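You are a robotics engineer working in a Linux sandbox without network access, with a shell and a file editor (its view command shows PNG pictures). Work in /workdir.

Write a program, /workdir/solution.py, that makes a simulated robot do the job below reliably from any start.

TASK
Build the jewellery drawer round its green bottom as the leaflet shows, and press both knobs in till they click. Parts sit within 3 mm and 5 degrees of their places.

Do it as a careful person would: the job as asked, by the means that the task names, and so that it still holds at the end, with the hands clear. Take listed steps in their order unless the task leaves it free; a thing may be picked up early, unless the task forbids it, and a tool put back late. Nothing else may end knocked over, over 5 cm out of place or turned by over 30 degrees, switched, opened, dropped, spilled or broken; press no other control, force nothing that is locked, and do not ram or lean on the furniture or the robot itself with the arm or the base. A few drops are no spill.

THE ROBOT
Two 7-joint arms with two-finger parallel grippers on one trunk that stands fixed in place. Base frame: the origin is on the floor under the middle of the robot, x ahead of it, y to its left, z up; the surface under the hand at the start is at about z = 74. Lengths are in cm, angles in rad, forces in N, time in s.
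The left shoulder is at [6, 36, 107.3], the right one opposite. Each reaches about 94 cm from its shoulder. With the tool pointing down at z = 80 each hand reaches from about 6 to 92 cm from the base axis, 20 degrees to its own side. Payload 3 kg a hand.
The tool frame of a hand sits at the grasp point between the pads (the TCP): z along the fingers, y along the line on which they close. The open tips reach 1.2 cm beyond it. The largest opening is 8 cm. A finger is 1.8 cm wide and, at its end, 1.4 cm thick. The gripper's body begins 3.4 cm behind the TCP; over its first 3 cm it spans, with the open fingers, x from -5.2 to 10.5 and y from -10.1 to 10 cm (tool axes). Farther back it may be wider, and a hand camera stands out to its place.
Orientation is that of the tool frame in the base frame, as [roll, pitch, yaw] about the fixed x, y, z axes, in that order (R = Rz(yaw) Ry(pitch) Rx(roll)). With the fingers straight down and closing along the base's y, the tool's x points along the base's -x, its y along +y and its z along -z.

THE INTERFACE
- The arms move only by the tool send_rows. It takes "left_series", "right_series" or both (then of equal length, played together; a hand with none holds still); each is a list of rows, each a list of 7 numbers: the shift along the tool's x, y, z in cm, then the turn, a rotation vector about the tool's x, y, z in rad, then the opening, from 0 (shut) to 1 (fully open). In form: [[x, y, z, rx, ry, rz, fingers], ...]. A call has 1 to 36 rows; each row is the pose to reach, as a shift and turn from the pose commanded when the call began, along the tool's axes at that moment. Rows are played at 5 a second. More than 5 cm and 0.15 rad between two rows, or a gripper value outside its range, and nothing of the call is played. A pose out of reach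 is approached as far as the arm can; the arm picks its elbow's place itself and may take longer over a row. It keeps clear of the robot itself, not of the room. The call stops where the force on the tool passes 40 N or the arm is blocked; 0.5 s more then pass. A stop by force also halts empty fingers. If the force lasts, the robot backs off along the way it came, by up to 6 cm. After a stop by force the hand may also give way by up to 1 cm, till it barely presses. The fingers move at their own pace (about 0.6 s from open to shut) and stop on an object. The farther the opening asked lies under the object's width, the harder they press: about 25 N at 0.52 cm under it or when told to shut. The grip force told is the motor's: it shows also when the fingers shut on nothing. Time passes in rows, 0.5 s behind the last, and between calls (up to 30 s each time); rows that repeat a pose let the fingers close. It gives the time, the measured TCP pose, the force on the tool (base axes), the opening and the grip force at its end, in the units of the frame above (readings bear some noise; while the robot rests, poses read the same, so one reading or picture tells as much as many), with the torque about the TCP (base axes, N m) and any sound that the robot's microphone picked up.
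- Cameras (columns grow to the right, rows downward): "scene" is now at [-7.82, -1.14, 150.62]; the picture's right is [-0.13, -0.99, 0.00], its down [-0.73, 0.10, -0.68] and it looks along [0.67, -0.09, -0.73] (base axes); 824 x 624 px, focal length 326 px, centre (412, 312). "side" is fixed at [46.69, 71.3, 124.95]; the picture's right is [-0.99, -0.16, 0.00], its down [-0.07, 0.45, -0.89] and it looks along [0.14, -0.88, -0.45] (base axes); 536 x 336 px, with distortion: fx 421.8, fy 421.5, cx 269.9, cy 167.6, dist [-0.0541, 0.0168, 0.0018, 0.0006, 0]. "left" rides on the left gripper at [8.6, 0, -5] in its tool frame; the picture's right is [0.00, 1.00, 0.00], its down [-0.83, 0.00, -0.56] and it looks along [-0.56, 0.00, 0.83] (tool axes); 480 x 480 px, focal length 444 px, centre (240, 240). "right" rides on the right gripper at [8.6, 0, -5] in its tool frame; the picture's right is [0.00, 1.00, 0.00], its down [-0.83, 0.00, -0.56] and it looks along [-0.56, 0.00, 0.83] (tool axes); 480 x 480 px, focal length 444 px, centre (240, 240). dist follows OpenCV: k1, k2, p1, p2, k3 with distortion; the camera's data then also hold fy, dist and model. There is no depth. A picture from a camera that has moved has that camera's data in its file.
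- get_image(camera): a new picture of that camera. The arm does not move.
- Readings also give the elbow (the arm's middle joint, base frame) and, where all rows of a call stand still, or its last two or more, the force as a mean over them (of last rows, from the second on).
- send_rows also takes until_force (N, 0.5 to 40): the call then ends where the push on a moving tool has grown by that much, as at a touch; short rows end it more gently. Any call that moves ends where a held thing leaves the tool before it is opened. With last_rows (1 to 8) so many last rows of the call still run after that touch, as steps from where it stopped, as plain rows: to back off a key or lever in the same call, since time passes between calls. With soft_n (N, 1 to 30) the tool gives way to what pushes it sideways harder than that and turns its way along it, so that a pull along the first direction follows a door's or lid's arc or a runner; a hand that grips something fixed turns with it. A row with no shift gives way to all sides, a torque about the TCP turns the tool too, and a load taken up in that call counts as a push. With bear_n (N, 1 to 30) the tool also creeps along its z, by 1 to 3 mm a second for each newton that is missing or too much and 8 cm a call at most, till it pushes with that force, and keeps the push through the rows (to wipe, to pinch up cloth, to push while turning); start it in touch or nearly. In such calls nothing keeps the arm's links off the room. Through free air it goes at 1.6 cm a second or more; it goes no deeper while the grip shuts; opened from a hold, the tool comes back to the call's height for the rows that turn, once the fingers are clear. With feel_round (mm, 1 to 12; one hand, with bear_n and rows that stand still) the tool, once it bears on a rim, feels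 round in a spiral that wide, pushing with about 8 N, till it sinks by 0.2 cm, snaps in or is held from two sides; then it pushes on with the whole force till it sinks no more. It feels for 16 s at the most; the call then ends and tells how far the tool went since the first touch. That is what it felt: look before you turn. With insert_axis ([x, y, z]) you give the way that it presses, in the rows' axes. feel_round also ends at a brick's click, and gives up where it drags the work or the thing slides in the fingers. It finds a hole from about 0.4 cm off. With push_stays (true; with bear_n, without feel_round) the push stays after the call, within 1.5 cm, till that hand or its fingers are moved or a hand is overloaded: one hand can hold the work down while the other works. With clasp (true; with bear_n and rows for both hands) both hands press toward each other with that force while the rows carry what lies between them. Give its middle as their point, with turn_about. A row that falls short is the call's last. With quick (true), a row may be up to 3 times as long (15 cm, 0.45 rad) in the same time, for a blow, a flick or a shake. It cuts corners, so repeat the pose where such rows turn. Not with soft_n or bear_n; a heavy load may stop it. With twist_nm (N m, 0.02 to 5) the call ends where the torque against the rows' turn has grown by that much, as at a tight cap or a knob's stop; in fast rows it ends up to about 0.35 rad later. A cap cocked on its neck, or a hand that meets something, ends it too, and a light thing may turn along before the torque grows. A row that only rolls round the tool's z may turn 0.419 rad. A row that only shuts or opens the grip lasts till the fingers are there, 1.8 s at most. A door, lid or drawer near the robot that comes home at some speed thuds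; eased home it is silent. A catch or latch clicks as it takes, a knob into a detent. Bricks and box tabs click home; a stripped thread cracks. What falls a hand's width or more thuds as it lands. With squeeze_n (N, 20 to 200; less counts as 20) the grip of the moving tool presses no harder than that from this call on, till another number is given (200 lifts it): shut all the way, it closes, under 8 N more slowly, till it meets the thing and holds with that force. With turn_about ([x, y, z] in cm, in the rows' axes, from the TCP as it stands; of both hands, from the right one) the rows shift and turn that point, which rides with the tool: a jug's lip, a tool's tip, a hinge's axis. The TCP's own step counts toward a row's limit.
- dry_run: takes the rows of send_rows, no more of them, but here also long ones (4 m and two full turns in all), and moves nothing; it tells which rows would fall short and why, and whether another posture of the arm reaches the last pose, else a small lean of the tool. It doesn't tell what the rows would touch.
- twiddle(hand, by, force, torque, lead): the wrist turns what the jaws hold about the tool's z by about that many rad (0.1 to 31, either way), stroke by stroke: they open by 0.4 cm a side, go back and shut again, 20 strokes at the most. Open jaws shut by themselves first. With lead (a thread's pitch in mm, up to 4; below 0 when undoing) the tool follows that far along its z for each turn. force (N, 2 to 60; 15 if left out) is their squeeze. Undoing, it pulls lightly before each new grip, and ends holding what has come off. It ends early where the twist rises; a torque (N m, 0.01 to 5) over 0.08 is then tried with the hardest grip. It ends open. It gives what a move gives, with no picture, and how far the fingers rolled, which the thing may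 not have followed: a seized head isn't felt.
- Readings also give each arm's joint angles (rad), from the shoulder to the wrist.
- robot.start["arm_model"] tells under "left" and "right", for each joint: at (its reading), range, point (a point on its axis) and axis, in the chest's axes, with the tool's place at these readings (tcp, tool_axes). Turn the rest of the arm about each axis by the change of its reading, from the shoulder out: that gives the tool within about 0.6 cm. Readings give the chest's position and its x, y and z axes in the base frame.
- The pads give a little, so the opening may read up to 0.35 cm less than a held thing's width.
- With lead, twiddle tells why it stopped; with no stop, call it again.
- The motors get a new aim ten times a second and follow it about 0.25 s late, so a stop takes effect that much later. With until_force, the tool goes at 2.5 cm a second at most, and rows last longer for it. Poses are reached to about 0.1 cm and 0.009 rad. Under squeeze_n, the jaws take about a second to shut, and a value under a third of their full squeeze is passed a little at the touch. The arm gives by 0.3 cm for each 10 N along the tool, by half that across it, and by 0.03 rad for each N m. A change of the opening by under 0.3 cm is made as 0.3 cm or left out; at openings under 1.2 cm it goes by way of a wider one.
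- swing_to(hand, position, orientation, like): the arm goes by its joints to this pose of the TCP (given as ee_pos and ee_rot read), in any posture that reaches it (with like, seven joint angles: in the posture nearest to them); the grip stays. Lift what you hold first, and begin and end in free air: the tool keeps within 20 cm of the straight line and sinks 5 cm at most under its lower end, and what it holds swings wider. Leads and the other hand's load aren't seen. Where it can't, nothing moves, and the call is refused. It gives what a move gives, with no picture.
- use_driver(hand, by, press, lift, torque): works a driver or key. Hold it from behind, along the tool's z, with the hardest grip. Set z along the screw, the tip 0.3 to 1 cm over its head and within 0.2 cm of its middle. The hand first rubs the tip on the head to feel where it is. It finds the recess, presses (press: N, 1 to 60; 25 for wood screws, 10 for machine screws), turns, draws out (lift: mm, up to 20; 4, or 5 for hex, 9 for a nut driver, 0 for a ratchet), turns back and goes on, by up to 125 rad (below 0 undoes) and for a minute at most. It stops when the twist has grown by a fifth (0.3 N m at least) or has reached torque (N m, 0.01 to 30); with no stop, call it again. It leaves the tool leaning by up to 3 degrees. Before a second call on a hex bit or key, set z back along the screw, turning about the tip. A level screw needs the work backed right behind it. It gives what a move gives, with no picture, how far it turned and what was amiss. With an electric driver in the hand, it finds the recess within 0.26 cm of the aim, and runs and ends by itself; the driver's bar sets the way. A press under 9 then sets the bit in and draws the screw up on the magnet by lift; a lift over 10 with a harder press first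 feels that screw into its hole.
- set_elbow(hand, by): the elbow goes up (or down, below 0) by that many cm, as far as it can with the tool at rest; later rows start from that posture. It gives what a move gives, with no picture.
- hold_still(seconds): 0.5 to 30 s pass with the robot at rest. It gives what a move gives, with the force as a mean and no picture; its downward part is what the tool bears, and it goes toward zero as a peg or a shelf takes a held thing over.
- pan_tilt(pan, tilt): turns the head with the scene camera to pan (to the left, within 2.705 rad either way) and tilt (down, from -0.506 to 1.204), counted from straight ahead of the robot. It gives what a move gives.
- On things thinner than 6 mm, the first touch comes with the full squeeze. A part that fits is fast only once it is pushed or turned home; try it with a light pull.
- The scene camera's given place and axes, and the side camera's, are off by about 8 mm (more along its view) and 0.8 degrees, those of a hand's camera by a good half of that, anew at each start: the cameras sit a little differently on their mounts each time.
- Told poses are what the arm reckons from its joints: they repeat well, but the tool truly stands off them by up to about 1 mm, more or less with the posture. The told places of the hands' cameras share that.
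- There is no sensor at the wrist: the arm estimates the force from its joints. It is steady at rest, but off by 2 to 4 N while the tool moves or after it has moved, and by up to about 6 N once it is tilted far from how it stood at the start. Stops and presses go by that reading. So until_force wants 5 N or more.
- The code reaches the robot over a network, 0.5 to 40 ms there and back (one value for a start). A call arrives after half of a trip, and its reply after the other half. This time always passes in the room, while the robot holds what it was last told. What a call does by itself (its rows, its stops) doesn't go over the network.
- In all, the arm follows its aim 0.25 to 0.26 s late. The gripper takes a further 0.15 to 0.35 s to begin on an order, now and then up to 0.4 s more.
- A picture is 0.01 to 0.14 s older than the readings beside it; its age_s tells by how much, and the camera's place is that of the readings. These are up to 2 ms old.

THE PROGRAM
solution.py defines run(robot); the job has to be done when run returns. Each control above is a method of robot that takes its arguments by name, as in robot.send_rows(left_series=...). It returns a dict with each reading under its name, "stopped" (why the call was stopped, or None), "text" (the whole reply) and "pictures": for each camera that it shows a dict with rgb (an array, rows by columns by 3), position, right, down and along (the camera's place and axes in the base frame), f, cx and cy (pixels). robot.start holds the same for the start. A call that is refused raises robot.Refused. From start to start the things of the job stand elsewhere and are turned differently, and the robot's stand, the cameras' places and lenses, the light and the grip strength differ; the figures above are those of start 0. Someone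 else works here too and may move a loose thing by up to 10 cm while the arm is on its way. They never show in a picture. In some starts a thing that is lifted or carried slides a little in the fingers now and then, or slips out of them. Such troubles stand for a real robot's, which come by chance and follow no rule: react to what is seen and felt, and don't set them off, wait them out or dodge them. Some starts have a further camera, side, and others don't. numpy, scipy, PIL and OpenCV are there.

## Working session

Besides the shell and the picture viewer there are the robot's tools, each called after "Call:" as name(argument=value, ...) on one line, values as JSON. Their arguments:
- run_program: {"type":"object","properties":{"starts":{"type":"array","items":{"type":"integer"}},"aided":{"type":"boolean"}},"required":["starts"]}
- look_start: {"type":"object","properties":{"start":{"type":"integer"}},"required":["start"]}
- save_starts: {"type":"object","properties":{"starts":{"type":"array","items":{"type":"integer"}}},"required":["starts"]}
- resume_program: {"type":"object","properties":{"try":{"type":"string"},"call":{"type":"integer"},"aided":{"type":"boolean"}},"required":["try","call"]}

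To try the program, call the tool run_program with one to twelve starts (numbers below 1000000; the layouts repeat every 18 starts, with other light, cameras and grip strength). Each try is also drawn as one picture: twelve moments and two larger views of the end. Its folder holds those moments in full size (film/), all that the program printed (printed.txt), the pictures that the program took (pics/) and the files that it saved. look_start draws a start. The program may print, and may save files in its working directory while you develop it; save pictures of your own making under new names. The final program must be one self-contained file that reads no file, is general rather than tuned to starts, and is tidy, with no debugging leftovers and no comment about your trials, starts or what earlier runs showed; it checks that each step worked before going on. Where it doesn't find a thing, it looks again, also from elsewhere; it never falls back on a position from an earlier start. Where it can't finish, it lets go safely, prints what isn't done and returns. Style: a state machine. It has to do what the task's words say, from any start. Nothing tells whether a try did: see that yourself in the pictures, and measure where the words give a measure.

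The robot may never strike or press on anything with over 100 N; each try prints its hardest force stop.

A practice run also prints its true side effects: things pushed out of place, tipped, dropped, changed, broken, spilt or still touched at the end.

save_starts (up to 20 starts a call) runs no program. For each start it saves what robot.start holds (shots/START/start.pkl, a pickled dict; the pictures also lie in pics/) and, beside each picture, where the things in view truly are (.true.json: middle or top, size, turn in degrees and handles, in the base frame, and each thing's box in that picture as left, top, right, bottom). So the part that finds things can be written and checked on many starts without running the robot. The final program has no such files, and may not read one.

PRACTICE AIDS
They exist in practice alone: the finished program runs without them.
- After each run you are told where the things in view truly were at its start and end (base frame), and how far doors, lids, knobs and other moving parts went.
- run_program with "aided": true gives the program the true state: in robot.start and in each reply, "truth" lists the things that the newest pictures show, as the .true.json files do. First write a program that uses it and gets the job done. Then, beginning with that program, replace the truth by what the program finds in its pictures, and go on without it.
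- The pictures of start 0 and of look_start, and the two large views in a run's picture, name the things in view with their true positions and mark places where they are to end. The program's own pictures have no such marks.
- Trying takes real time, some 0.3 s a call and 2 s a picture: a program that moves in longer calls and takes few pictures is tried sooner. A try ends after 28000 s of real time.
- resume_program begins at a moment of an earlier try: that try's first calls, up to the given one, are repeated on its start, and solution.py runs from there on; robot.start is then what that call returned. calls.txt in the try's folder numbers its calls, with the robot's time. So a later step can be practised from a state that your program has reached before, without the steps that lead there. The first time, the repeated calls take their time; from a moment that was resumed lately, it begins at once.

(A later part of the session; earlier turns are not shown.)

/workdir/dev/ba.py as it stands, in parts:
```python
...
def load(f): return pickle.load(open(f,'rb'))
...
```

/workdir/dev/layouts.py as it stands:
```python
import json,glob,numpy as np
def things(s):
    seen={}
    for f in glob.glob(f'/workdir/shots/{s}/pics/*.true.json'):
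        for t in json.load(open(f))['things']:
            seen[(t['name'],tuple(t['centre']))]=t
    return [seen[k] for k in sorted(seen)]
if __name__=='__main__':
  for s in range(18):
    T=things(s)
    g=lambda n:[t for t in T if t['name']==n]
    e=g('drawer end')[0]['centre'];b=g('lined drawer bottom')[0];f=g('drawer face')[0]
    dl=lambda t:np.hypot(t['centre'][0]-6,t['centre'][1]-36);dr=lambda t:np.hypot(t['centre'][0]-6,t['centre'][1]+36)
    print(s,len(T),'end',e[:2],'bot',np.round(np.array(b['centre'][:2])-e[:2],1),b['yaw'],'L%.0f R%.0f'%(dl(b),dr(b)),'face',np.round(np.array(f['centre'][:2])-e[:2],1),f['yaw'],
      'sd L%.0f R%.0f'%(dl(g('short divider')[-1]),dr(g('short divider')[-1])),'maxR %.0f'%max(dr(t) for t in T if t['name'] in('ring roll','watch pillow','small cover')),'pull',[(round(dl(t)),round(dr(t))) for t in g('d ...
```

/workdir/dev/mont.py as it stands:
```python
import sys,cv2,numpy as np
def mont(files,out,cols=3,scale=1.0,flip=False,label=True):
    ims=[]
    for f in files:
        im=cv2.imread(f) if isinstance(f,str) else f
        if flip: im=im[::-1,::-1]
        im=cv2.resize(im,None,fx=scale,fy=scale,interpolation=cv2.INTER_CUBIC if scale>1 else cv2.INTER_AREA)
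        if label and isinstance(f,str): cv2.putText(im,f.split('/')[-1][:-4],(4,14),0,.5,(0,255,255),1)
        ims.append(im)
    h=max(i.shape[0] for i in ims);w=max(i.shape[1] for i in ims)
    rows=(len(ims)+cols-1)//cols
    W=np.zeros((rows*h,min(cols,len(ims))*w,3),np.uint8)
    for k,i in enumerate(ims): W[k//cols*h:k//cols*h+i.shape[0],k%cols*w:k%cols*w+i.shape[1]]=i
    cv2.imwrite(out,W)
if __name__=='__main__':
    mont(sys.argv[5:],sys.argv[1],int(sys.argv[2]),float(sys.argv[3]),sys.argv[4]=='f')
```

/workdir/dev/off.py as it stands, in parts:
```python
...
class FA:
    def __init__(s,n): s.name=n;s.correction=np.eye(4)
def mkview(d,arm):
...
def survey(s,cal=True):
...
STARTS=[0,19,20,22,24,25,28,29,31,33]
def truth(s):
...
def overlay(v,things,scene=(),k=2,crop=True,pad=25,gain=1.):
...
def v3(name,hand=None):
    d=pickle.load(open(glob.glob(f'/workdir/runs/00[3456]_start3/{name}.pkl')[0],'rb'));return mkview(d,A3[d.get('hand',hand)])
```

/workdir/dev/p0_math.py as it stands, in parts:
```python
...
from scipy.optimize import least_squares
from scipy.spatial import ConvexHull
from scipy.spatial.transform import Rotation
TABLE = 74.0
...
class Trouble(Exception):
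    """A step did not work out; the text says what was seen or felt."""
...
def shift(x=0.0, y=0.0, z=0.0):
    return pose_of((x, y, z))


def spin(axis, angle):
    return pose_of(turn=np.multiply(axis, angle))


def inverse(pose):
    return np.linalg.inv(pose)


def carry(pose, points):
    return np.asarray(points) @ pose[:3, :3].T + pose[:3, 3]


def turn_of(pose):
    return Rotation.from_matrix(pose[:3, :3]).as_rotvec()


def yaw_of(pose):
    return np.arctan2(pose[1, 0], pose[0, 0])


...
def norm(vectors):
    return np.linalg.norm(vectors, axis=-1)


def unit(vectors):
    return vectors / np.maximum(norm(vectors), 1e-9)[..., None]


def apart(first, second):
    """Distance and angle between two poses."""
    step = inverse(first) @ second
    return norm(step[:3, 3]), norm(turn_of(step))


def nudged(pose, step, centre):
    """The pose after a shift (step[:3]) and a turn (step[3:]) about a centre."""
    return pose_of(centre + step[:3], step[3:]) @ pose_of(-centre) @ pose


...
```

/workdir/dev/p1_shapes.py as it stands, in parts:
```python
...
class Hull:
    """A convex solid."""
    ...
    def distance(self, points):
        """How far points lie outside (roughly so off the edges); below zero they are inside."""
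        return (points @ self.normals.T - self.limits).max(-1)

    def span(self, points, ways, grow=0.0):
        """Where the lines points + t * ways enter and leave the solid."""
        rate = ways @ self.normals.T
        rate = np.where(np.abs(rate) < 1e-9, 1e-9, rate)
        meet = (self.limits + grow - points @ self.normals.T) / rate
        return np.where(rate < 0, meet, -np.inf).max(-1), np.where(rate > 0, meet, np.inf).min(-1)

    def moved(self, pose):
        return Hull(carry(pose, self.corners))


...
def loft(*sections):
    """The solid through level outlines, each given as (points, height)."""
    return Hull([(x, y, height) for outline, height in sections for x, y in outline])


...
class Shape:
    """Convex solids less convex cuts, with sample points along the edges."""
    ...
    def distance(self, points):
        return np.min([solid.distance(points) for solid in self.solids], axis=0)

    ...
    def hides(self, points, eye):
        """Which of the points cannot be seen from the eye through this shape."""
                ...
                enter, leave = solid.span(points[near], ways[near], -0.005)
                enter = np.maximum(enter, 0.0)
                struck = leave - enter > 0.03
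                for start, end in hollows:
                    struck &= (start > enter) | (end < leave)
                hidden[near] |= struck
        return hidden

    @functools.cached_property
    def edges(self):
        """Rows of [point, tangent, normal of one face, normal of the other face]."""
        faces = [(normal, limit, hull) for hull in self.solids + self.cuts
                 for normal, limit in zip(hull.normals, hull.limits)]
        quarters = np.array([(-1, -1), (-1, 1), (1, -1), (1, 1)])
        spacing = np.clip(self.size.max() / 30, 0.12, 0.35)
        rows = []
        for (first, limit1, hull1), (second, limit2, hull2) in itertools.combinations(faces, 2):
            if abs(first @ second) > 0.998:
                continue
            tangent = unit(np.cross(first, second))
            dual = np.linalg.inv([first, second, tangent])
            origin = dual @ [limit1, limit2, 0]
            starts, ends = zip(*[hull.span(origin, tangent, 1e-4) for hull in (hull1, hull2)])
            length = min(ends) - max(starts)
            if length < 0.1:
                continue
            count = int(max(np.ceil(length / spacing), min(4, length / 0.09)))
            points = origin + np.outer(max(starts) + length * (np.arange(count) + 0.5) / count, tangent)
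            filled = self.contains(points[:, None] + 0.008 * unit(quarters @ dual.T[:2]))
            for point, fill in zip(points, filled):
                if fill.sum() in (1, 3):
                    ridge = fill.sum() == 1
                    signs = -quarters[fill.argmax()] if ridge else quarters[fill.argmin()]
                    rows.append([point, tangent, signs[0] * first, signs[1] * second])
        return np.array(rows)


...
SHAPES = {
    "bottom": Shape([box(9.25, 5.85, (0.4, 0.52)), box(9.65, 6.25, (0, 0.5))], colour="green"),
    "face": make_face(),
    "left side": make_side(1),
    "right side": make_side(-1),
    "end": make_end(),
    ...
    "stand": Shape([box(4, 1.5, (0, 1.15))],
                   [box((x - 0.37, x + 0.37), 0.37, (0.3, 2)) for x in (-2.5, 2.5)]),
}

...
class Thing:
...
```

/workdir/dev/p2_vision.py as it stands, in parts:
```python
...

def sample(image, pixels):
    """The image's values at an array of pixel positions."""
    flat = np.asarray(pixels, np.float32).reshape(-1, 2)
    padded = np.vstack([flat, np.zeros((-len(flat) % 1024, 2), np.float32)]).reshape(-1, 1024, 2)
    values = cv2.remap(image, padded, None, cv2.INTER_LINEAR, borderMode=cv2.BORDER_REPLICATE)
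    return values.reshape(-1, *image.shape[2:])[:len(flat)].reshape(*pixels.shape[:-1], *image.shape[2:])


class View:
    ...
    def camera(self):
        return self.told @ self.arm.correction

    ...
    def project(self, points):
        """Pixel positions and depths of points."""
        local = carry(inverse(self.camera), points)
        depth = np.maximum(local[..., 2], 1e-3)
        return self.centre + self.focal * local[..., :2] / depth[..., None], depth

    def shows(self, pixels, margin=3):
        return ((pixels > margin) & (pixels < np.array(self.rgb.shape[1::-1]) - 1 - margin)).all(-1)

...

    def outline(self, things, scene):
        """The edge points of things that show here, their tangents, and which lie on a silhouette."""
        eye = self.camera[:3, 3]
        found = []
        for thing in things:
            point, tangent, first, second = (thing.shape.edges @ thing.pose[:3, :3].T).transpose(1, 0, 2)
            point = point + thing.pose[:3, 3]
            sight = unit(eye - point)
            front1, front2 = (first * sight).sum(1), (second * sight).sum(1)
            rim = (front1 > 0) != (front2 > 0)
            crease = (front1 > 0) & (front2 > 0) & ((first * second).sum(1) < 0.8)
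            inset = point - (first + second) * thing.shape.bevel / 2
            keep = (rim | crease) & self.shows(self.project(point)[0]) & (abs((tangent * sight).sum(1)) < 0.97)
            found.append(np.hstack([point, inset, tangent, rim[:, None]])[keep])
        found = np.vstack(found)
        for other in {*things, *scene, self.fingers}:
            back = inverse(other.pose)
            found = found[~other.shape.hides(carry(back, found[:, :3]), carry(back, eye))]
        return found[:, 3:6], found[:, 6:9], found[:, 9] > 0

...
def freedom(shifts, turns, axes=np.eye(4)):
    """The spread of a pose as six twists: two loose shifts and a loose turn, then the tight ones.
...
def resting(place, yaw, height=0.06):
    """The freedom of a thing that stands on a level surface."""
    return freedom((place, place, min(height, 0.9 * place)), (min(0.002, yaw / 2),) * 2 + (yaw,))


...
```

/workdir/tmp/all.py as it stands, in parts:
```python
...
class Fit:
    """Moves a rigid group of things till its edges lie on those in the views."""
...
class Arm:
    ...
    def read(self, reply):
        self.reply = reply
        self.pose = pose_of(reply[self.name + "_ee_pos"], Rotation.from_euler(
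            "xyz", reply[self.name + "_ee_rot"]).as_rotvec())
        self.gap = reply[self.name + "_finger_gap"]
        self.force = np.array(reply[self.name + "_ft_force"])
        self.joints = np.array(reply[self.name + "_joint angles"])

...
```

```bash
cd /workdir && cat > tmp/t2.py <<'E'
exec(open('/workdir/dev/off.py').read())
T=truth(3)
def near(v,kind):
    c=[t for t in T if t.kind==kind];return min(c,key=lambda t:norm(v.project(t.middle)[0]-240))
ims=[]
for name,kind in [('roll_top','roll'),('pil_top','pillow'),('cov_top','cover'),('jig_top','stand'),('fe_top0','face'),('fe_top0','end'),('bot_top','bottom'),('side_top0','left side'),('side_top0','short divider'),('ld_top0','long divider'),('pull_top','pull'),('fe_top1','end')]:
    v=v3(name);th=near(v,kind);p0=th.pose
    f=Fit([th],[v],resting(.15,.015,.1),T)
    print(name,kind,th.pose[:3,3]-p0[:3,3],f.count,'%.2f'%f.support)
    ims.append(overlay(v,[th],T,crop=480,pad=10))
mont(ims,'tmp/m.png',4,1)
E
python3 tmp/t2.py
```

```text
roll_top roll [-0.016 -0.07   0.018] 114 0.73
pil_top pillow [-0.028 -0.054 -0.087] 197 0.82
cov_top cover [-0.053 -0.021 -0.008] 139 0.95
jig_top stand [ 0.004 -0.008 -0.012] 165 0.91
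fe_top0 face [-0.082 -0.086  0.047] 190 0.71
fe_top0 end [-0.002 -0.034  0.102] 120 0.84
bot_top bottom [ 0.001 -0.087 -0.065] 392 0.98
side_top0 left side [ 0.016 -0.021  0.174] 133 0.77
side_top0 short divider [-0.057 -0.007  0.025] 103 0.63
ld_top0 long divider [0.008 0.018 0.044] 167 0.81
pull_top pull [0.06  0.011 0.013] 68 0.92
fe_top1 end [0.016 0.021 0.028] 174 0.81
```

View /workdir/tmp/m.png

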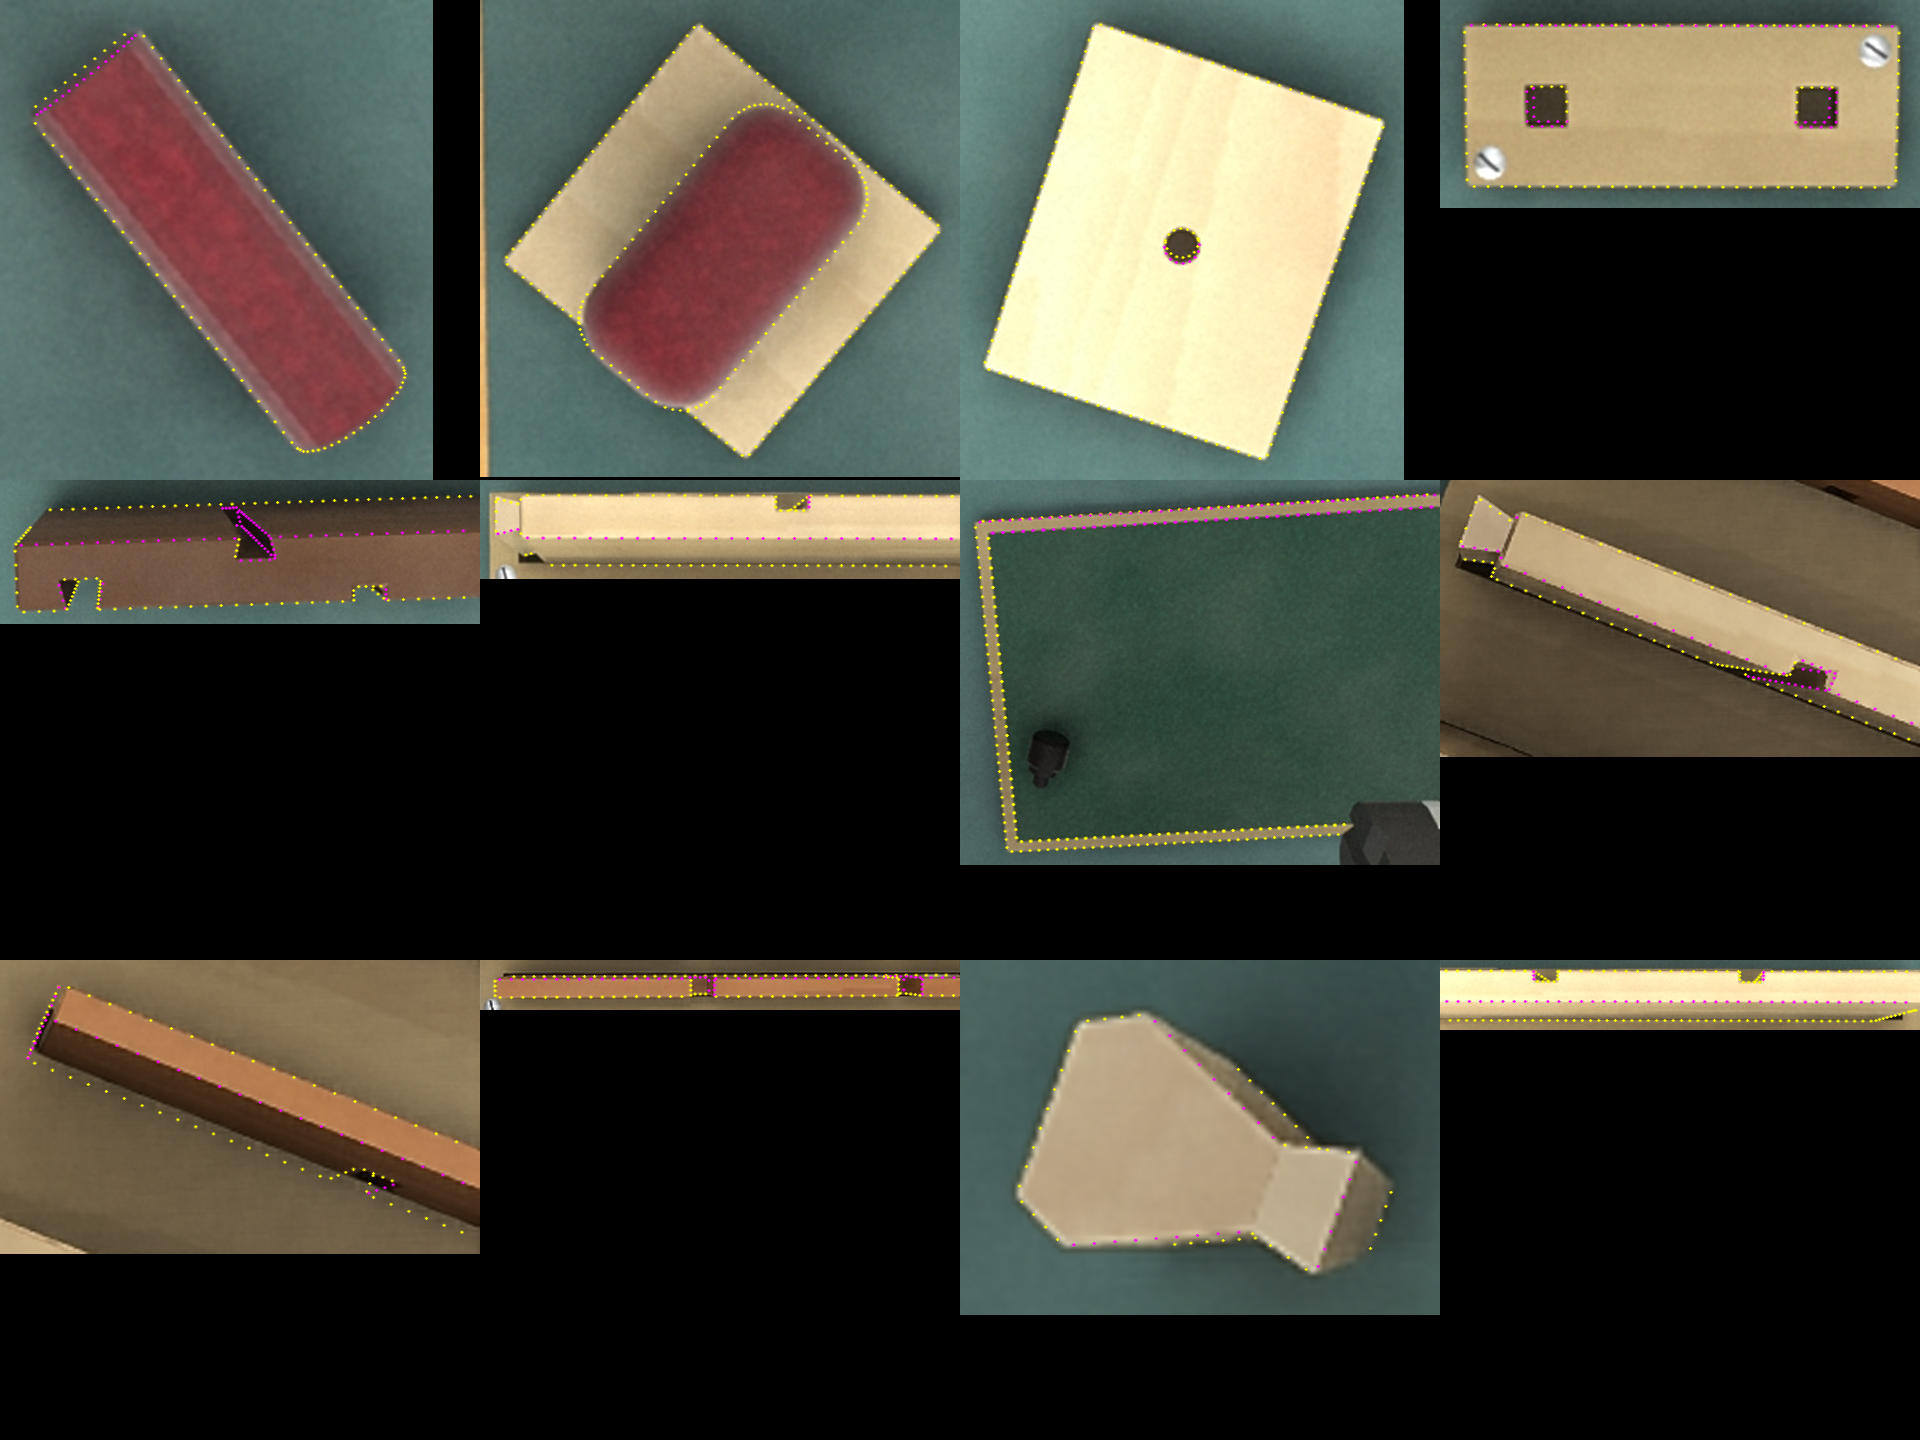

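```bash
cd /workdir && python3 - <<'E'
s=open('dev/p1_shapes.py').read()
s=s.replace('''"""Rows of [point, tangent, normal of one face, normal of the other face]."""''','''"""Rows of [point, tangent, normals of its two faces, their widths lost to a bevel]."""''')
s=s.replace('''rows.append([point, tangent, signs[0] * first, signs[1] * second])''','''normals = [signs[0] * first, signs[1] * second]
                    bevel = self.bevel * (hull1 is hull2 is self.solids[0])
                    rows.append([point, tangent, *normals, *np.multiply(normals, bevel)])''')
open('dev/p1_shapes.py','w').write(s)
s=open('dev/p2_vision.py').read()
s=s.replace('''            point, tangent, first, second = (thing.shape.edges @ thing.pose[:3, :3].T).transpose(1, 0, 2)
''','''            edges = thing.shape.edges @ thing.pose[:3, :3].T
            point, tangent, first, second, bevel1, bevel2 = edges.transpose(1, 0, 2)
''')
s=s.replace('''            inset = point - (first + second) * thing.shape.bevel / 2
''','''            share = np.where(rim, (front1 > 0) == (front1 + front2 > 0), 0.5)[:, None]
            inset = point - share * bevel1 - (1 - share) * bevel2
''')
open('dev/p2_vision.py','w').write(s)
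E
cat > tmp/t2.py <<'E'
exec(open('/workdir/dev/off.py').read())
T=truth(3)
def near(v,kind):
    c=[t for t in T if t.kind==kind];return min(c,key=lambda t:norm(v.project(t.middle)[0]-240))
ims=[]
vs=[v3('roll_top'),v3('roll_end','right'),v3('roll_side','right')]
th=near(vs[1],'roll');f=Fit([th],vs,resting(.15,.015,.03),T);print(th.pose[:3,3],f.support)
ims+=[overlay(v,[th],T,crop=560,pad=10,gain=1.5) for v in vs]
for name,kind in [('side_held','right side'),('face_held','face'),('side_held2','right side')]:
    v=v3(name);th=min([t for t in T if kind[-4:] in t.kind],key=lambda t:norm(t.middle-v.tool[:3,3]));p0=th.pose
    if name=='side_held2': th.pose=v.tool@G
    f=Fit([th],[v],freedom((.2,.05,.2),(.004,.01,.004),v.tool),T)
    g=inverse(v.tool)@th.pose
    if name=='side_held': G=g
    print(name,th.kind,g[:3,3],turn_of(inverse(p0)@th.pose),f.count,'%.2f'%f.support,v.tool[:3,3],np.sqrt(np.diag(f.spread@np.linalg.inv(f.certainty)@f.spread.T)))
    ims.append(overlay(v,[th],T,crop=560,pad=30,gain=1.3))
mont(ims,'tmp/m.png',3,1)
E
python3 tmp/t2.py
```

```text
[ 69.778 -24.571  74.042] 0.8112395860001761
side_held left side [ 0.034 -0.019  4.087] [-0.01   0.     0.001] 97 0.91 [68.3  14.49 78.33] [0.015 0.011 0.022 0.003 0.004 0.001]
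face_held face [-0.07  -0.023  4.346] [-0.001  0.015 -0.003] 74 0.83 [52.54 -5.35 78.23] [0.013 0.034 0.036 0.007 0.004 0.002]
side_held2 right side [ 0.119 -0.     4.15 ] [-0.025 -0.001 -0.001] 97 0.67 [60.01  9.98 94.89] [0.017 0.013 0.048 0.003 0.004 0.002]
```

View /workdir/tmp/m.png

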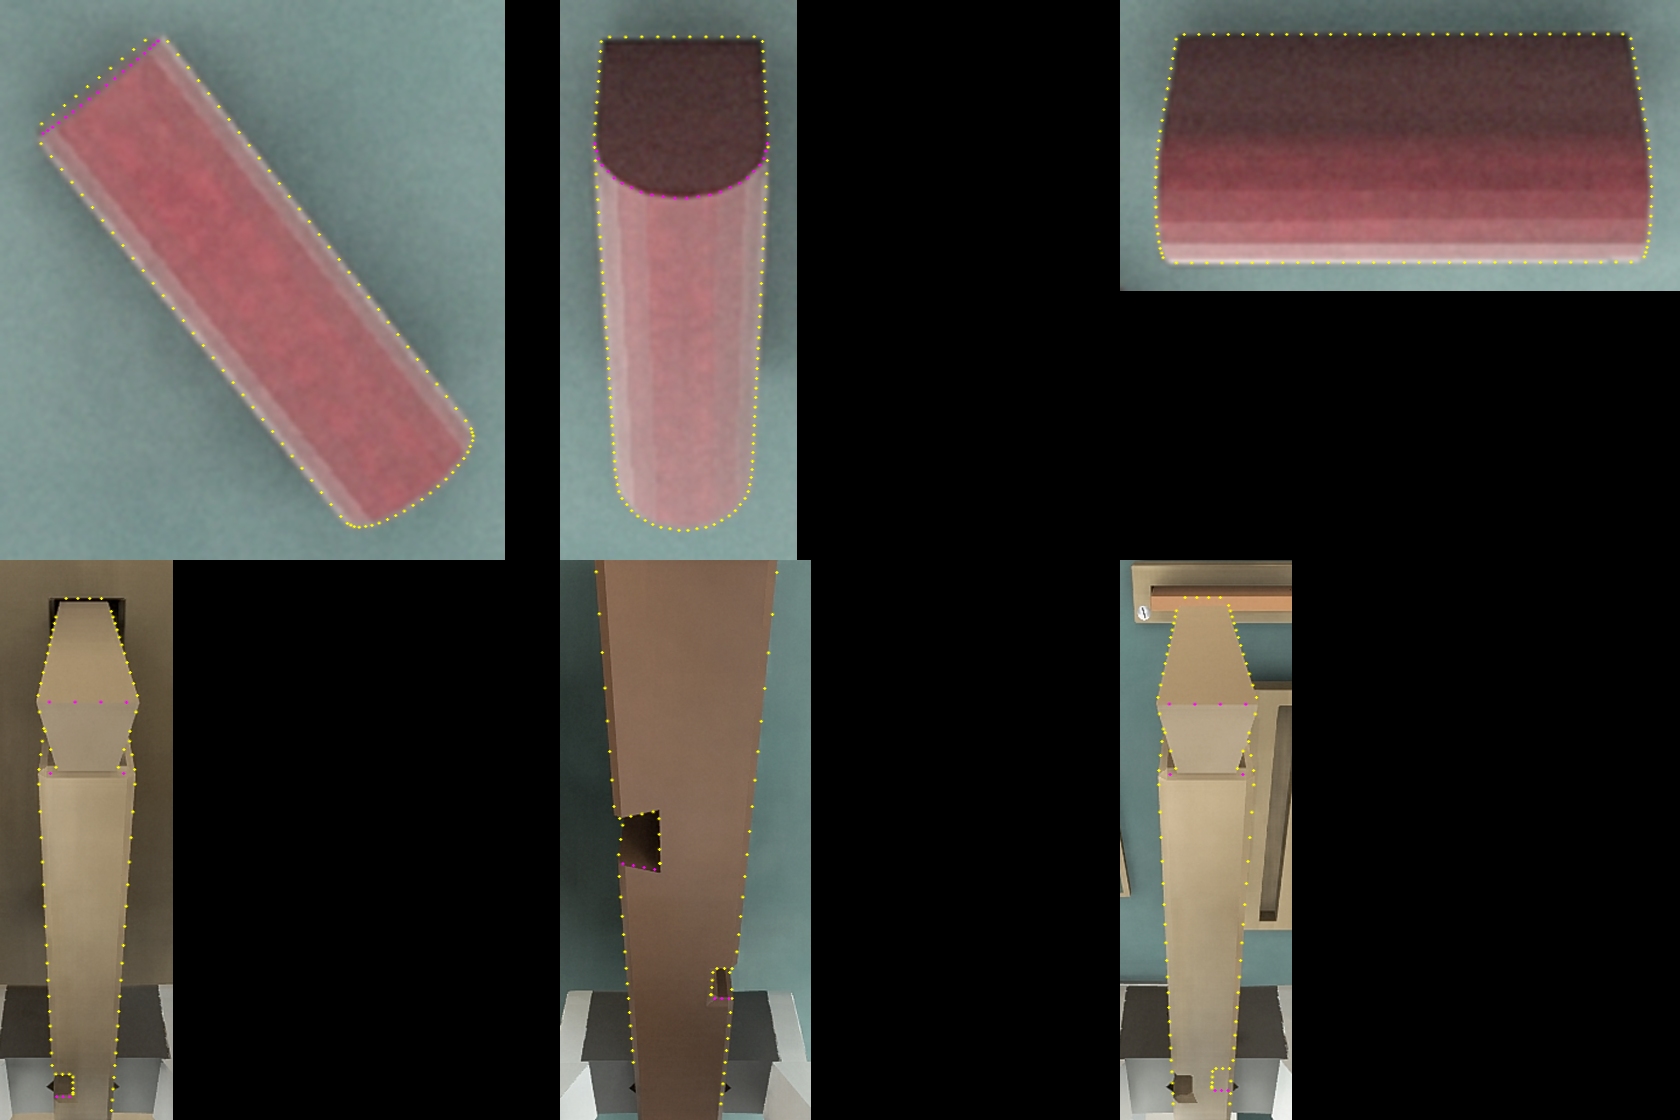

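```bash
cd /workdir && cat > tmp/t3.py <<'E'
exec(open('/workdir/dev/off.py').read())
import collections
D=collections.defaultdict(list);mats=[]
rng=np.random.default_rng(0)
for s in STARTS:
    V,arms=survey(s);T=truth(s);e=[t for t in T if t.kind=='end'][0].pose[:3,3]
    for v in V:
        c=v.smooth+4;r,g,b=c.transpose(2,0,1)
        m=(g>1.15*r)&(b>1.15*r)&(b>.85*g)&(v.clear>0)
        if m.sum()<8000: continue
        mat=np.median(c[m],0);mats.append(mat)
        def add(k,P):
            eye=v.camera[:3,3]
            for o in T: P=P[~o.shape.hides(carry(inverse(o.pose),P),carry(inverse(o.pose),eye))]
            px=v.project(P)[0];px=px[v.shows(px)]
            if len(px)==0: return
            px=px[sample(v.clear,px)>0]
            if len(px)==0: return
            l=np.log(sample(c,px)/mat);D[k].append(np.c_[l[:,0]-l[:,1],l[:,2]-l[:,1],l.mean(1)])
        for t in T:
            sz=t.shape.size
            P=np.c_[rng.uniform(-.3,.3,(20,2))*sz[:2]*([.5,1] if t.kind=='pillow' else 1),np.full(20,t.shape.high[2]+.02)]
            add(t.kind.split()[-1]+' top',carry(t.pose,P))
            if t.kind in('face','end','roll','long divider','pull'):
                P=np.c_[rng.uniform(-.3,.3,20)*sz[0],rng.choice([-1,1],20)*(sz[1]/2+.02),rng.uniform(.45,.65,20)*sz[2]];add(t.kind+' side',carry(t.pose,P))
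        add('rack',e+[22.1,27.9,.95]+rng.uniform(-1,1,(20,3))*[6,.7,0])
        add('mat',e+[14,10,-.3]+rng.uniform(-1,1,(20,3))*[15,3,0])
        add('leaflet',e+[38,8,3]+rng.uniform(-1,1,(20,3))*[0,10,0])
print(np.percentile(mats,[0,10,50,90,100],axis=0))
for k,d in sorted(D.items()):
    d=np.vstack(d);print('%-18s'%k,*[np.percentile(d[:,i],[3,25,50,75,97]).round(2) for i in range(3)])
E
python3 tmp/t3.py
```

```text
[[ 65.809  86.408  89.97 ]
 [ 76.041 100.553 101.008]
 [ 87.105 116.413 117.317]
 [100.529 134.641 139.34 ]
 [118.997 151.268 154.757]]
bottom top         [-0.17 -0.11 -0.07 -0.04  0.03] [-0.18 -0.16 -0.15 -0.13 -0.1 ] [-0.46 -0.36 -0.3  -0.21 -0.06]
cover top          [0.24 0.33 0.35 0.38 0.41] [-0.23 -0.21 -0.19 -0.16 -0.06] [0.5  0.66 0.71 0.75 0.88]
divider top        [0.56 0.62 0.63 0.65 0.69] [-0.42 -0.38 -0.36 -0.34 -0.28] [-0.17  0.17  0.23  0.29  0.4 ]
end side           [0.36 0.39 0.41 0.42 0.47] [-0.33 -0.27 -0.25 -0.23 -0.19] [-0.5   0.03  0.21  0.4   0.65]
end top            [0.24 0.31 0.34 0.37 0.4 ] [-0.26 -0.2  -0.19 -0.16 -0.06] [0.4  0.67 0.72 0.77 0.88]
face side          [0.24 0.42 0.49 0.57 0.62] [-0.31 -0.25 -0.19 -0.14 -0.06] [-1.08 -0.67 -0.49 -0.34 -0.08]
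face top           [0.5  0.53 0.55 0.57 0.6 ] [-0.24 -0.2  -0.19 -0.17 -0.14] [-0.32 -0.08 -0.04  0.01  0.12]
leaflet            [0.06 0.28 0.3  0.42 0.91] [-0.29 -0.18 -0.06 -0.04  0.02] [-0.75 -0.18  0.39  0.68  0.82]
long divider side  [0.51 0.6  0.64 0.67 0.73] [-0.51 -0.43 -0.37 -0.34 -0.26] [-0.87 -0.61 -0.41 -0.23  0.16]
mat                [-0.04 -0.02 -0.01  0.01  0.39] [-0.24 -0.01  0.    0.    0.02] [-0.39 -0.03  0.04  0.1   0.25]
pillow top         [0.61 0.91 0.99 1.04 1.11] [0.03 0.08 0.1  0.11 0.14] [-0.39 -0.28 -0.21 -0.13  0.11]
pull side          [0.13 0.29 0.35 0.37 0.48] [-0.32 -0.22 -0.19 -0.14 -0.06] [-0.23  0.02  0.18  0.35  0.57]
pull top           [0.21 0.32 0.36 0.38 0.4 ] [-0.2  -0.17 -0.15 -0.13 -0.05] [0.13 0.59 0.66 0.72 0.83]
rack               [0.4  0.41 0.42 0.43 0.45] [-0.3  -0.28 -0.27 -0.26 -0.24] [0.04 0.13 0.17 0.23 0.35]
roll side          [0.26 0.38 0.44 0.53 0.75] [-0.02  0.01  0.02  0.03  0.06] [-0.74 -0.42 -0.23 -0.08  0.19]
roll top           [0.45 0.87 0.99 1.05 1.14] [0.02 0.08 0.1  0.11 0.14] [-0.39 -0.27 -0.2  -0.09  0.23]
side top           [0.28 0.38 0.4  0.41 0.43] [-0.26 -0.24 -0.23 -0.21 -0.17] [0.44 0.58 0.64 0.7  0.84]
stand top          [0.38 0.39 0.39 0.4  0.43] [-0.29 -0.27 -0.26 -0.26 -0.25] [-0.23  0.36  0.41  0.45  0.54]
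```

```bash
cd /workdir && python3 - <<'E'
s=open('dev/p1_shapes.py').read()
s=s.replace('''for x in (-2.5, 2.5)]),
}''','''for x in (-2.5, 2.5)], "tan"),
    "leaflet": Shape([Hull([(x, y + 0.577 * z, z) for x in (-21.2, 21.2) for y in (0, 0.3) for z in (0, 9)]),
                      Hull([(x, y, z) for x in (-21.2, 21.2) for y, z in ((0.2, 0), (15.5, 26.5), (28, 0))])],
                     colour="white"),
}''')
open('dev/p1_shapes.py','w').write(s)
s=open('dev/p2_vision.py').read()
s=s.replace('''    def outline(self, things, scene):''','''    @functools.cached_property
    def hues(self):
        """Redness, blueness and brightness of each pixel, as logarithms relative to the mat."""
        colours = np.log(self.smooth + 4)
        red, green, blue = colours.transpose(2, 0, 1)
        mat = (green - red > 0.14) & (blue - red > 0.14) & (green - blue < 0.12) & (self.clear > 0)
        if mat.sum() > 8000:
            self.arm.mat = np.median(colours[mat], axis=0)
        colours = colours - self.arm.mat.astype(np.float32)
        return colours @ np.array([[1, -1, 0], [0, -1, 1], [1 / 3] * 3], np.float32).T

    def likeness(self, colour):
        """How well each pixel fits a colour, from 0 to 1."""
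        low, high = np.array(COLOURS[colour], np.float32).T
        beyond = np.maximum(np.maximum(low - self.hues, self.hues - high), 0) / np.float32([0.05, 0.03, 0.08])
        return np.exp(-0.5 * (beyond * beyond).sum(-1))

    def outline(self, things, scene):''')
s=s.replace('''def sample(image, pixels):''','''COLOURS = {  # ranges of redness, blueness and brightness
    "mat": ((-0.06, 0.06), (-0.03, 0.04), (-0.8, 0.5)),
    "green": ((-0.2, 0.05), (-0.22, -0.11), (-0.8, 0.05)),
    "wood": ((0.2, 0.43), (-0.27, -0.08), (0.54, 1.2)),
    "tan": ((0.35, 0.44), (-0.3, -0.23), (0.25, 0.55)),
    "brown": ((0.48, 0.62), (-0.25, -0.12), (-0.35, 0.2)),
    "orange": ((0.56, 0.71), (-0.44, -0.3), (-0.05, 0.42)),
    "red": ((0.6, 1.3), (0.0, 0.18), (-0.7, 0.35)),
    "white": ((0.2, 0.36), (-0.1, 0.03), (0.3, 1.1)),
    "black": ((0.1, 0.5), (-0.18, 0.15), (-3.0, -0.75)),
}


def sample(image, pixels):''')
s+='''
class Finder:
    """Looks for things in a set of views, by their colour seen from above and then by their edges."""

    CORNER, CELL, CELLS = np.array([22.0, -62.0]), 0.25, (360, 496)

    def __init__(self, views, mat=None):
        self.views, self.layers, self.likenesses = views, {}, {}
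        self.mat = self.find_mat() if mat is None else mat

    def layer(self, colour, height):
        """A map of how much a level plane shows a colour, averaged over the views."""
        height = round(height * 3) / 3
        if (colour, height) not in self.layers:
            cells = np.indices(self.CELLS).transpose(1, 2, 0) * self.CELL + self.CORNER
            points = np.dstack([cells, np.full(self.CELLS, height)]).astype(np.float32)
            if colour not in self.likenesses:
                self.likenesses = {colour: [np.dstack([view.likeness(colour) * view.clear, view.clear])
                                            for view in self.views]}
            total = np.zeros((*self.CELLS, 2), np.float32)
            for view, likeness in zip(self.views, self.likenesses[colour]):
                pixels = view.project(points)[0].astype(np.float32)
                steepness = unit(view.camera[:3, 3] - points)[..., 2:]
                total += cv2.remap(likeness, pixels, None, cv2.INTER_LINEAR) * steepness ** 4
            self.layers[colour, height] = total[..., 0] / np.maximum(total[..., 1], 0.05)
        return self.layers[colour, height]

    def find_mat(self):
        """The outline of the work mat, as a flat solid."""
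        labels, count = ndimage.label(ndimage.binary_opening(self.layer("mat", TABLE) > 0.6, iterations=3))
        if not count:
            raise Trouble("the work mat is not in sight")
        cells = np.argwhere(labels == 1 + np.bincount(labels.ravel())[1:].argmax())
        outline = cv2.boxPoints(cv2.minAreaRect(np.float32(cells * self.CELL + self.CORNER)))
        return loft((outline, 0), (outline, 2 * TABLE))

    def guesses(self, shape, stance, scene, count):
        """The best poses by colour alone, with their scores; stance is a pose on the z axis."""
        body = shape.solids[0].moved(stance)
        radius = norm(body.corners[:, :2]).max()
        grid = np.mgrid[-radius - 1:radius + 1:0.12, -radius - 1:radius + 1:0.12].reshape(2, -1).T
        enter, leave = body.span(np.c_[grid, np.zeros(len(grid))], Z)
        tops = np.c_[grid, leave][leave > enter]
        gaps, nearest = cKDTree(tops[:, :2]).query(grid, distance_upper_bound=0.7)
        around = (gaps > 0.3) & (gaps < 0.7)
        rings = np.c_[grid[around], tops[nearest[around], 2]]
        chooser = np.random.default_rng(0)
        tops, rings = (chooser.permutation(points)[:70] for points in (tops, rings))
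        seeds = cv2.blur(self.layer(shape.colour, np.median(tops[:, 2])), (3, 3)) > 0.25
        pitch = 1 if len(grid) < 30000 and min(np.ptp(body.corners[:, :2], axis=0)) < 3 else 2
        cells = np.argwhere(seeds[::pitch, ::pitch]) * pitch
        places = np.c_[cells * self.CELL + self.CORNER, np.full(len(cells), body.corners[:, 2].mean())]
        free = self.mat.distance(places) < 2.5
        for thing in scene:
            free &= thing.distance(places) > 0.1
        cells, places = cells[free], places[free]
        if not len(cells):
            return []
        centre = tops[:, :2].mean(0) * (shape.colour == "white") + (shape.colour != "white") * body.corners[:, :2].mean(0)
        yaws = np.arange(0, 2 * np.pi, min(0.3 / min(radius, 11), 0.3))
        scores = np.zeros((len(yaws), len(cells)), np.float32)
        for points, weight in ((tops, 1 / len(tops)), (rings, -1 / len(rings))):
            for x, y, z in points:
                layer = np.pad(self.layer(shape.colour, z), 100)
                offsets = (complex(x - centre[0], y - centre[1]) * np.exp(1j * yaws)) / self.CELL + (100 + 100j)
                flat = np.rint(offsets.real).astype(int) * layer.shape[1] + np.rint(offsets.imag).astype(int)
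                scores += weight * layer.ravel()[flat[:, None] + cells @ [layer.shape[1], 1]]
        best, guesses = scores.max(0), []
        while len(guesses) < count and best.max() > 0.15:
            k = best.argmax()
            pose = shift(*places[k, :2]) @ spin(Z, yaws[scores[:, k].argmax()]) @ shift(*-centre) @ stance
            guesses.append((best[k], pose))
            best[body.distance(carry(stance @ inverse(pose), places)) < 0.6] = 0
        return guesses

    def find(self, kinds, stance, scene, turns=2):
        """The best match for any of the kinds, which share one outline, and how sure it is."""
        best, merit = None, 0
        for score, pose in self.guesses(SHAPES[kinds[0]], stance, scene, 3):
            if score > merit:
                thing, support = best_turn(kinds, pose, turns, self.views, scene)
                if score * support > merit:
                    best, merit = thing, score * support
        return best, merit


def best_turn(kinds, pose, turns, views, scene):
    """Fits the kinds at some turns about the vertical; gives the best thing and its edges' support."""
    fits = []
    for kind, k in itertools.product(kinds, range(turns)):
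        shape = SHAPES[kind]
        pivot = carry(pose, shape.solids[0].corners.mean(0))
        thing = Thing(kind, nudged(pose, np.r_[0, 0, 0, 2 * np.pi * k / turns * Z], pivot))
        fits.append(Fit([thing], views, resting(0.2, min(0.5 / shape.size.max(), 0.2), 0.1), scene))
    best = max(fits, key=lambda fit: fit.support)
    return best.things[0], best.support

'''
open('dev/p2_vision.py','w').write(s)
s=open('dev/p0_math.py').read()
s=s.replace('import ConvexHull','import ConvexHull, cKDTree')
open('dev/p0_math.py','w').write(s)
s=open('dev/off.py').read()
s=s.replace("s.correction=np.eye(4)","s.correction=np.eye(4);s.mat=np.log([87,116,117])")
open('dev/off.py','w').write(s)
E
cat > tmp/t4.py <<'E'
exec(open('/workdir/dev/off.py').read())
ims=[]
for s in map(int,sys.argv[1:]):
    V,arms=survey(s);T=truth(s);t=time.time()
    F=Finder(V);scene=[];line=[]
    up=shift(z=74);rk=shift(z=74.3);ly=shift(z=74.65)@spin(Y,np.pi/2)@shift(z=-1.425)
    for kinds,st,n,turns in [(['leaflet'],up,1,1),(['bottom'],up,1,1),(['face'],up,1,2),(['end'],rk,1,2),(['left side','right side'],rk,2,2),(['long divider'],rk,1,1),(['short divider'],rk,2,1),(['pillow'],up,1,1),(['roll'],up,3,1),(['cover'],up,2,1),(['stand'],up,1,1),(['pull'],up,2,1),(['knob'],ly,2,8)]:
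        for i in range(n+1):
            th,m=F.find(kinds,st,scene,turns)
            if i==n or th is None: line.append('(%.2f)'%m);break
            scene.append(th);c=[x for x in T if x.kind==th.kind]
            txt='%s %.2f'%(th.kind[:7],m)
            if c:
                d,a=min(apart(th.pose,x.pose) for x in c)
                if th.kind not in('face','end','left side','right side','pull'): a=min(a,abs(np.pi-a))
                if d>.35 or a>.06: txt+=' BAD %.2f %.2f'%(d,a)
            else: txt+=' %s %.0f'%(th.pose[:3,3].round(1),np.degrees(yaw_of(th.pose) if th.kind!='knob' else np.arctan2(th.pose[1,2],th.pose[0,2])))
            line.append(txt)
    print(s,'%.0fs'%(time.time()-t),F.mat.corners[:4,:2].round().ravel(),'; '.join(line),flush=True)
    pickle.dump([(t.kind,t.pose) for t in scene],open(f'tmp/scene{s}.pkl','wb'))
E
python3 tmp/t4.py 0 19 20 22 24 > tmp/a.txt & python3 tmp/t4.py 25 28 29 31 33 > tmp/b.txt; wait; cat tmp/a.txt tmp/b.txt
```

```text
0 33s [ 46. -48. 112. -48. 112.  24.  46.  24.] leaflet 0.23 [ 86.4 -13.4  74.4] -92; (0.16); bottom 0.85; (0.00); face 0.57; (0.15); end 0.60; (0.34); left si 0.54; left si 0.38 BAD 4.60 3.14; (0.16); long di 0.59; (0.26); short d 0.61; short d 0.58; (0.28); pillow 0.47; (0.15); roll 0.70; roll 0.67; roll 0.66; (0.23); cover 0.79; cover 0.72; (0.09); stand 0.66; (0.22); pull 0.55; pull 0.38 BAD 0.52 1.96; (0.16); knob 0.63 [ 61.7 -41.8  74.6] -28; knob 0.56 [ 51.2 -37.9  74.7] 79; (0.19)
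19 33s [ 41. -28. 108. -28. 108.  44.  41.  44.] leaflet 0.25 [79.9 -3.6 74.4] -86; (0.15); bottom 0.81; (0.00); face 0.60; (0.06); end 0.45; (0.37); left si 0.58; right s 0.56; (0.17); long di 0.61; (0.29); short d 0.66; short d 0.60; (0.17); pillow 0.54; (0.16); roll 0.70; roll 0.68; roll 0.64; (0.11); cover 0.72; cover 0.64; (0.10); stand 0.65; (0.23); pull 0.37 BAD 0.20 2.35; pull 0.31 BAD 0.30 2.34; (0.43); knob 0.61 [ 77.8 -23.6  74.7] 98; knob 0.59 [ 63.8 -11.1  74.7] -97; (0.17)
20 34s [ 51. -38. 112. -38. 112.  34.  51.  34.] leaflet 0.20 [ 92.2 -10.9  74.3] -95; (0.15); bottom 0.75; (0.00); face 0.63; (0.06); end 0.59; (0.36); left si 0.58; right s 0.55; (0.12); long di 0.59; (0.26); short d 0.60; short d 0.57; (0.18); pillow 0.48; (0.25); roll 0.65; roll 0.62; roll 0.61; (0.23); cover 0.77; cover 0.73; (0.13); stand 0.65; (0.22); pull 0.65; pull 0.58; (0.20); knob 0.58 [ 75.8 -15.1  74.6] -117; knob 0.53 [ 54.7 -34.7  74.7] -45; (0.15)
22 32s [ 36.  39.  36. -33. 103. -33. 103.  39.] leaflet 0.20 [75.5  1.9 74.5] -93; (0.11); bottom 0.80; (0.00); face 0.45; (0.12); end 0.46; (0.38); right s 0.62; left si 0.45 BAD 0.11 3.14; (0.17); long di 0.63; (0.31); short d 0.63; short d 0.63; (0.24); pillow 0.55; (0.10); roll 0.63; roll 0.62; roll 0.62; (0.08); cover 0.75; cover 0.72; (0.12); stand 0.68; (0.23); pull 0.72; pull 0.68; (0.20); knob 0.51 [ 59.8 -18.4  74.7] 173; knob 0.49 [ 47.  -32.9  74.7] 106; (0.15)
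24 32s [ 46. -43. 112. -43. 112.  29.  46.  29.] leaflet 0.26 [86.9 -8.7 74.3] -81; (0.17); bottom 0.85; (0.00); face 0.69; (0.06); end 0.63; (0.33); left si 0.52; left si 0.43 BAD 4.67 3.14; (0.21); long di 0.57; (0.28); short d 0.63; short d 0.62; (0.22); pillow 0.45; (0.10); roll 0.68; roll 0.66; roll 0.61; (0.10); cover 0.79; cover 0.77; (0.09); stand 0.64; (0.24); pull 0.56; pull 0.56; (0.23); knob 0.57 [ 78.3 -18.2  74.6] 111; knob 0.56 [ 47.7 -25.8  74.5] -63; (0.18)
25 32s [ 36. -48. 103. -48. 103.  24.  36.  24.] leaflet 0.20 [75.5 -8.6 74.5] -90; (0.12); bottom 0.82; (0.00); face 0.56; (0.07); end 0.63; (0.32); left si 0.51; left si 0.39 BAD 4.59 3.14; (0.15); long di 0.39 BAD 0.80 0.00; (0.26); short d 0.57; short d 0.49; (0.19); pillow 0.52; (0.14); roll 0.70; roll 0.64; roll 0.64; (0.18); cover 0.80; cover 0.79; (0.09); stand 0.71; (0.21); pull 0.54; pull 0.43 BAD 0.56 2.03; (0.21); knob 0.63 [ 67.2 -39.1  74.8] 175; knob 0.61 [ 50.7 -25.4  74.7] -4; (0.11)
28 34s [ 41. -33. 108. -33. 108.  40.  41.  40.] leaflet 0.21 [83.   0.9 74.3] -85; (0.16); bottom 0.87; (0.00); face 0.39 BAD 2.70 3.14; (0.18); end 0.68; (0.34); left si 0.61; left si 0.44 BAD 4.34 3.14; (0.17); long di 0.64; (0.31); short d 0.65; short d 0.64; (0.20); pillow 0.58; (0.15); roll 0.69; roll 0.67; roll 0.63; (0.17); cover 0.75; cover 0.73; (0.14); stand 0.70; (0.19); pull 0.68; pull 0.64; (0.19); knob 0.64 [ 53.  -14.7  74.6] -178; knob 0.63 [54.5 -7.2 74.6] 97; (0.18)
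29 30s [ 41. -38. 108. -38. 108.  34.  41.  34.] leaflet 0.24 [82.  -7.6 74.5] -82; (0.15); bottom 0.85; (0.00); face 0.68; (0.10); end 0.62; (0.35); left si 0.58; left si 0.41 BAD 4.72 3.14; (0.15); long di 0.58; (0.30); short d 0.65; short d 0.64; (0.22); pillow 0.58; (0.11); roll 0.69; roll 0.68; roll 0.67; (0.10); cover 0.77; cover 0.77; (0.09); stand 0.69; (0.22); pull 0.48 BAD 0.64 2.04; pull 0.42 BAD 0.62 2.12; (0.17); knob 0.58 [ 42.1 -17.6  74.7] 75; knob 0.23 [ 42.1 -17.6  74.6] 74; (0.23)
31 35s [ 36. -43. 103. -43. 103.  29.  36.  29.] leaflet 0.23 [ 75.4 -10.4  74.4] -94; (0.14); bottom 0.87; (0.00); face 0.59; (0.08); end 0.49; (0.30); left si 0.53; left si 0.40 BAD 4.70 3.14; (0.15); long di 0.57; (0.29); short d 0.65; short d 0.64; (0.19); pillow 0.60; (0.10); roll 0.70; roll 0.65; roll 0.65; (0.14); cover 0.81; cover 0.76; (0.10); stand 0.73; (0.23); pull 0.64; pull 0.35 BAD 0.60 1.96; (0.15); knob 0.59 [ 69.6 -23.5  74.7] -111; knob 0.57 [ 46.4 -25.   74.6] -132; (0.19)
33 32s [ 41. -48. 108. -48. 108.  24.  41.  24.] leaflet 0.23 [ 81.8 -20.2  74.2] -85; (0.26); bottom 0.83; (0.00); face 0.38 BAD 2.00 3.14; (0.18); end 0.43; (0.35); right s 0.60; left si 0.56; (0.17); long di 0.53; (0.28); short d 0.62; short d 0.61; (0.16); pillow 0.57; (0.12); roll 0.68; roll 0.66; roll 0.65; (0.10); cover 0.64; cover 0.15 BAD 0.52 0.01; (0.05); stand 0.70; (0.25); pull 0.62; pull 0.54; (0.19); knob 0.61 [ 75.3 -15.6  74.7] 12; knob 0.11 [105.9  11.1  74.9] 28; (0.09)
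```

```bash
cd /workdir && cat > tmp/t5.py <<'E'
exec(open('/workdir/dev/off.py').read())
ims=[]
for s in (28,29,33):
    V,arms=survey(s);F=Finder(V)
    g=lambda c,z:F.layer(c,z)[::-1,::-1]
    ims.append((np.dstack([g('black',75.2),g('wood',75),g('brown',79)])*255).astype(np.uint8))
V,arms=survey(33);sc=[Thing(*x) for x in pickle.load(open('tmp/scene33.pkl','rb'))]
for k in (3,12,13): ims.append(overlay(V[k],sc[:1],sc,k=1,crop=False)[::-1,::-1])
for k in (10,11,15): ims.append(V[k].rgb[::-1,::-1,::-1])
mont(ims,'tmp/m.png',3,1)
E
python3 tmp/t5.py
```

```text
(no output)
```

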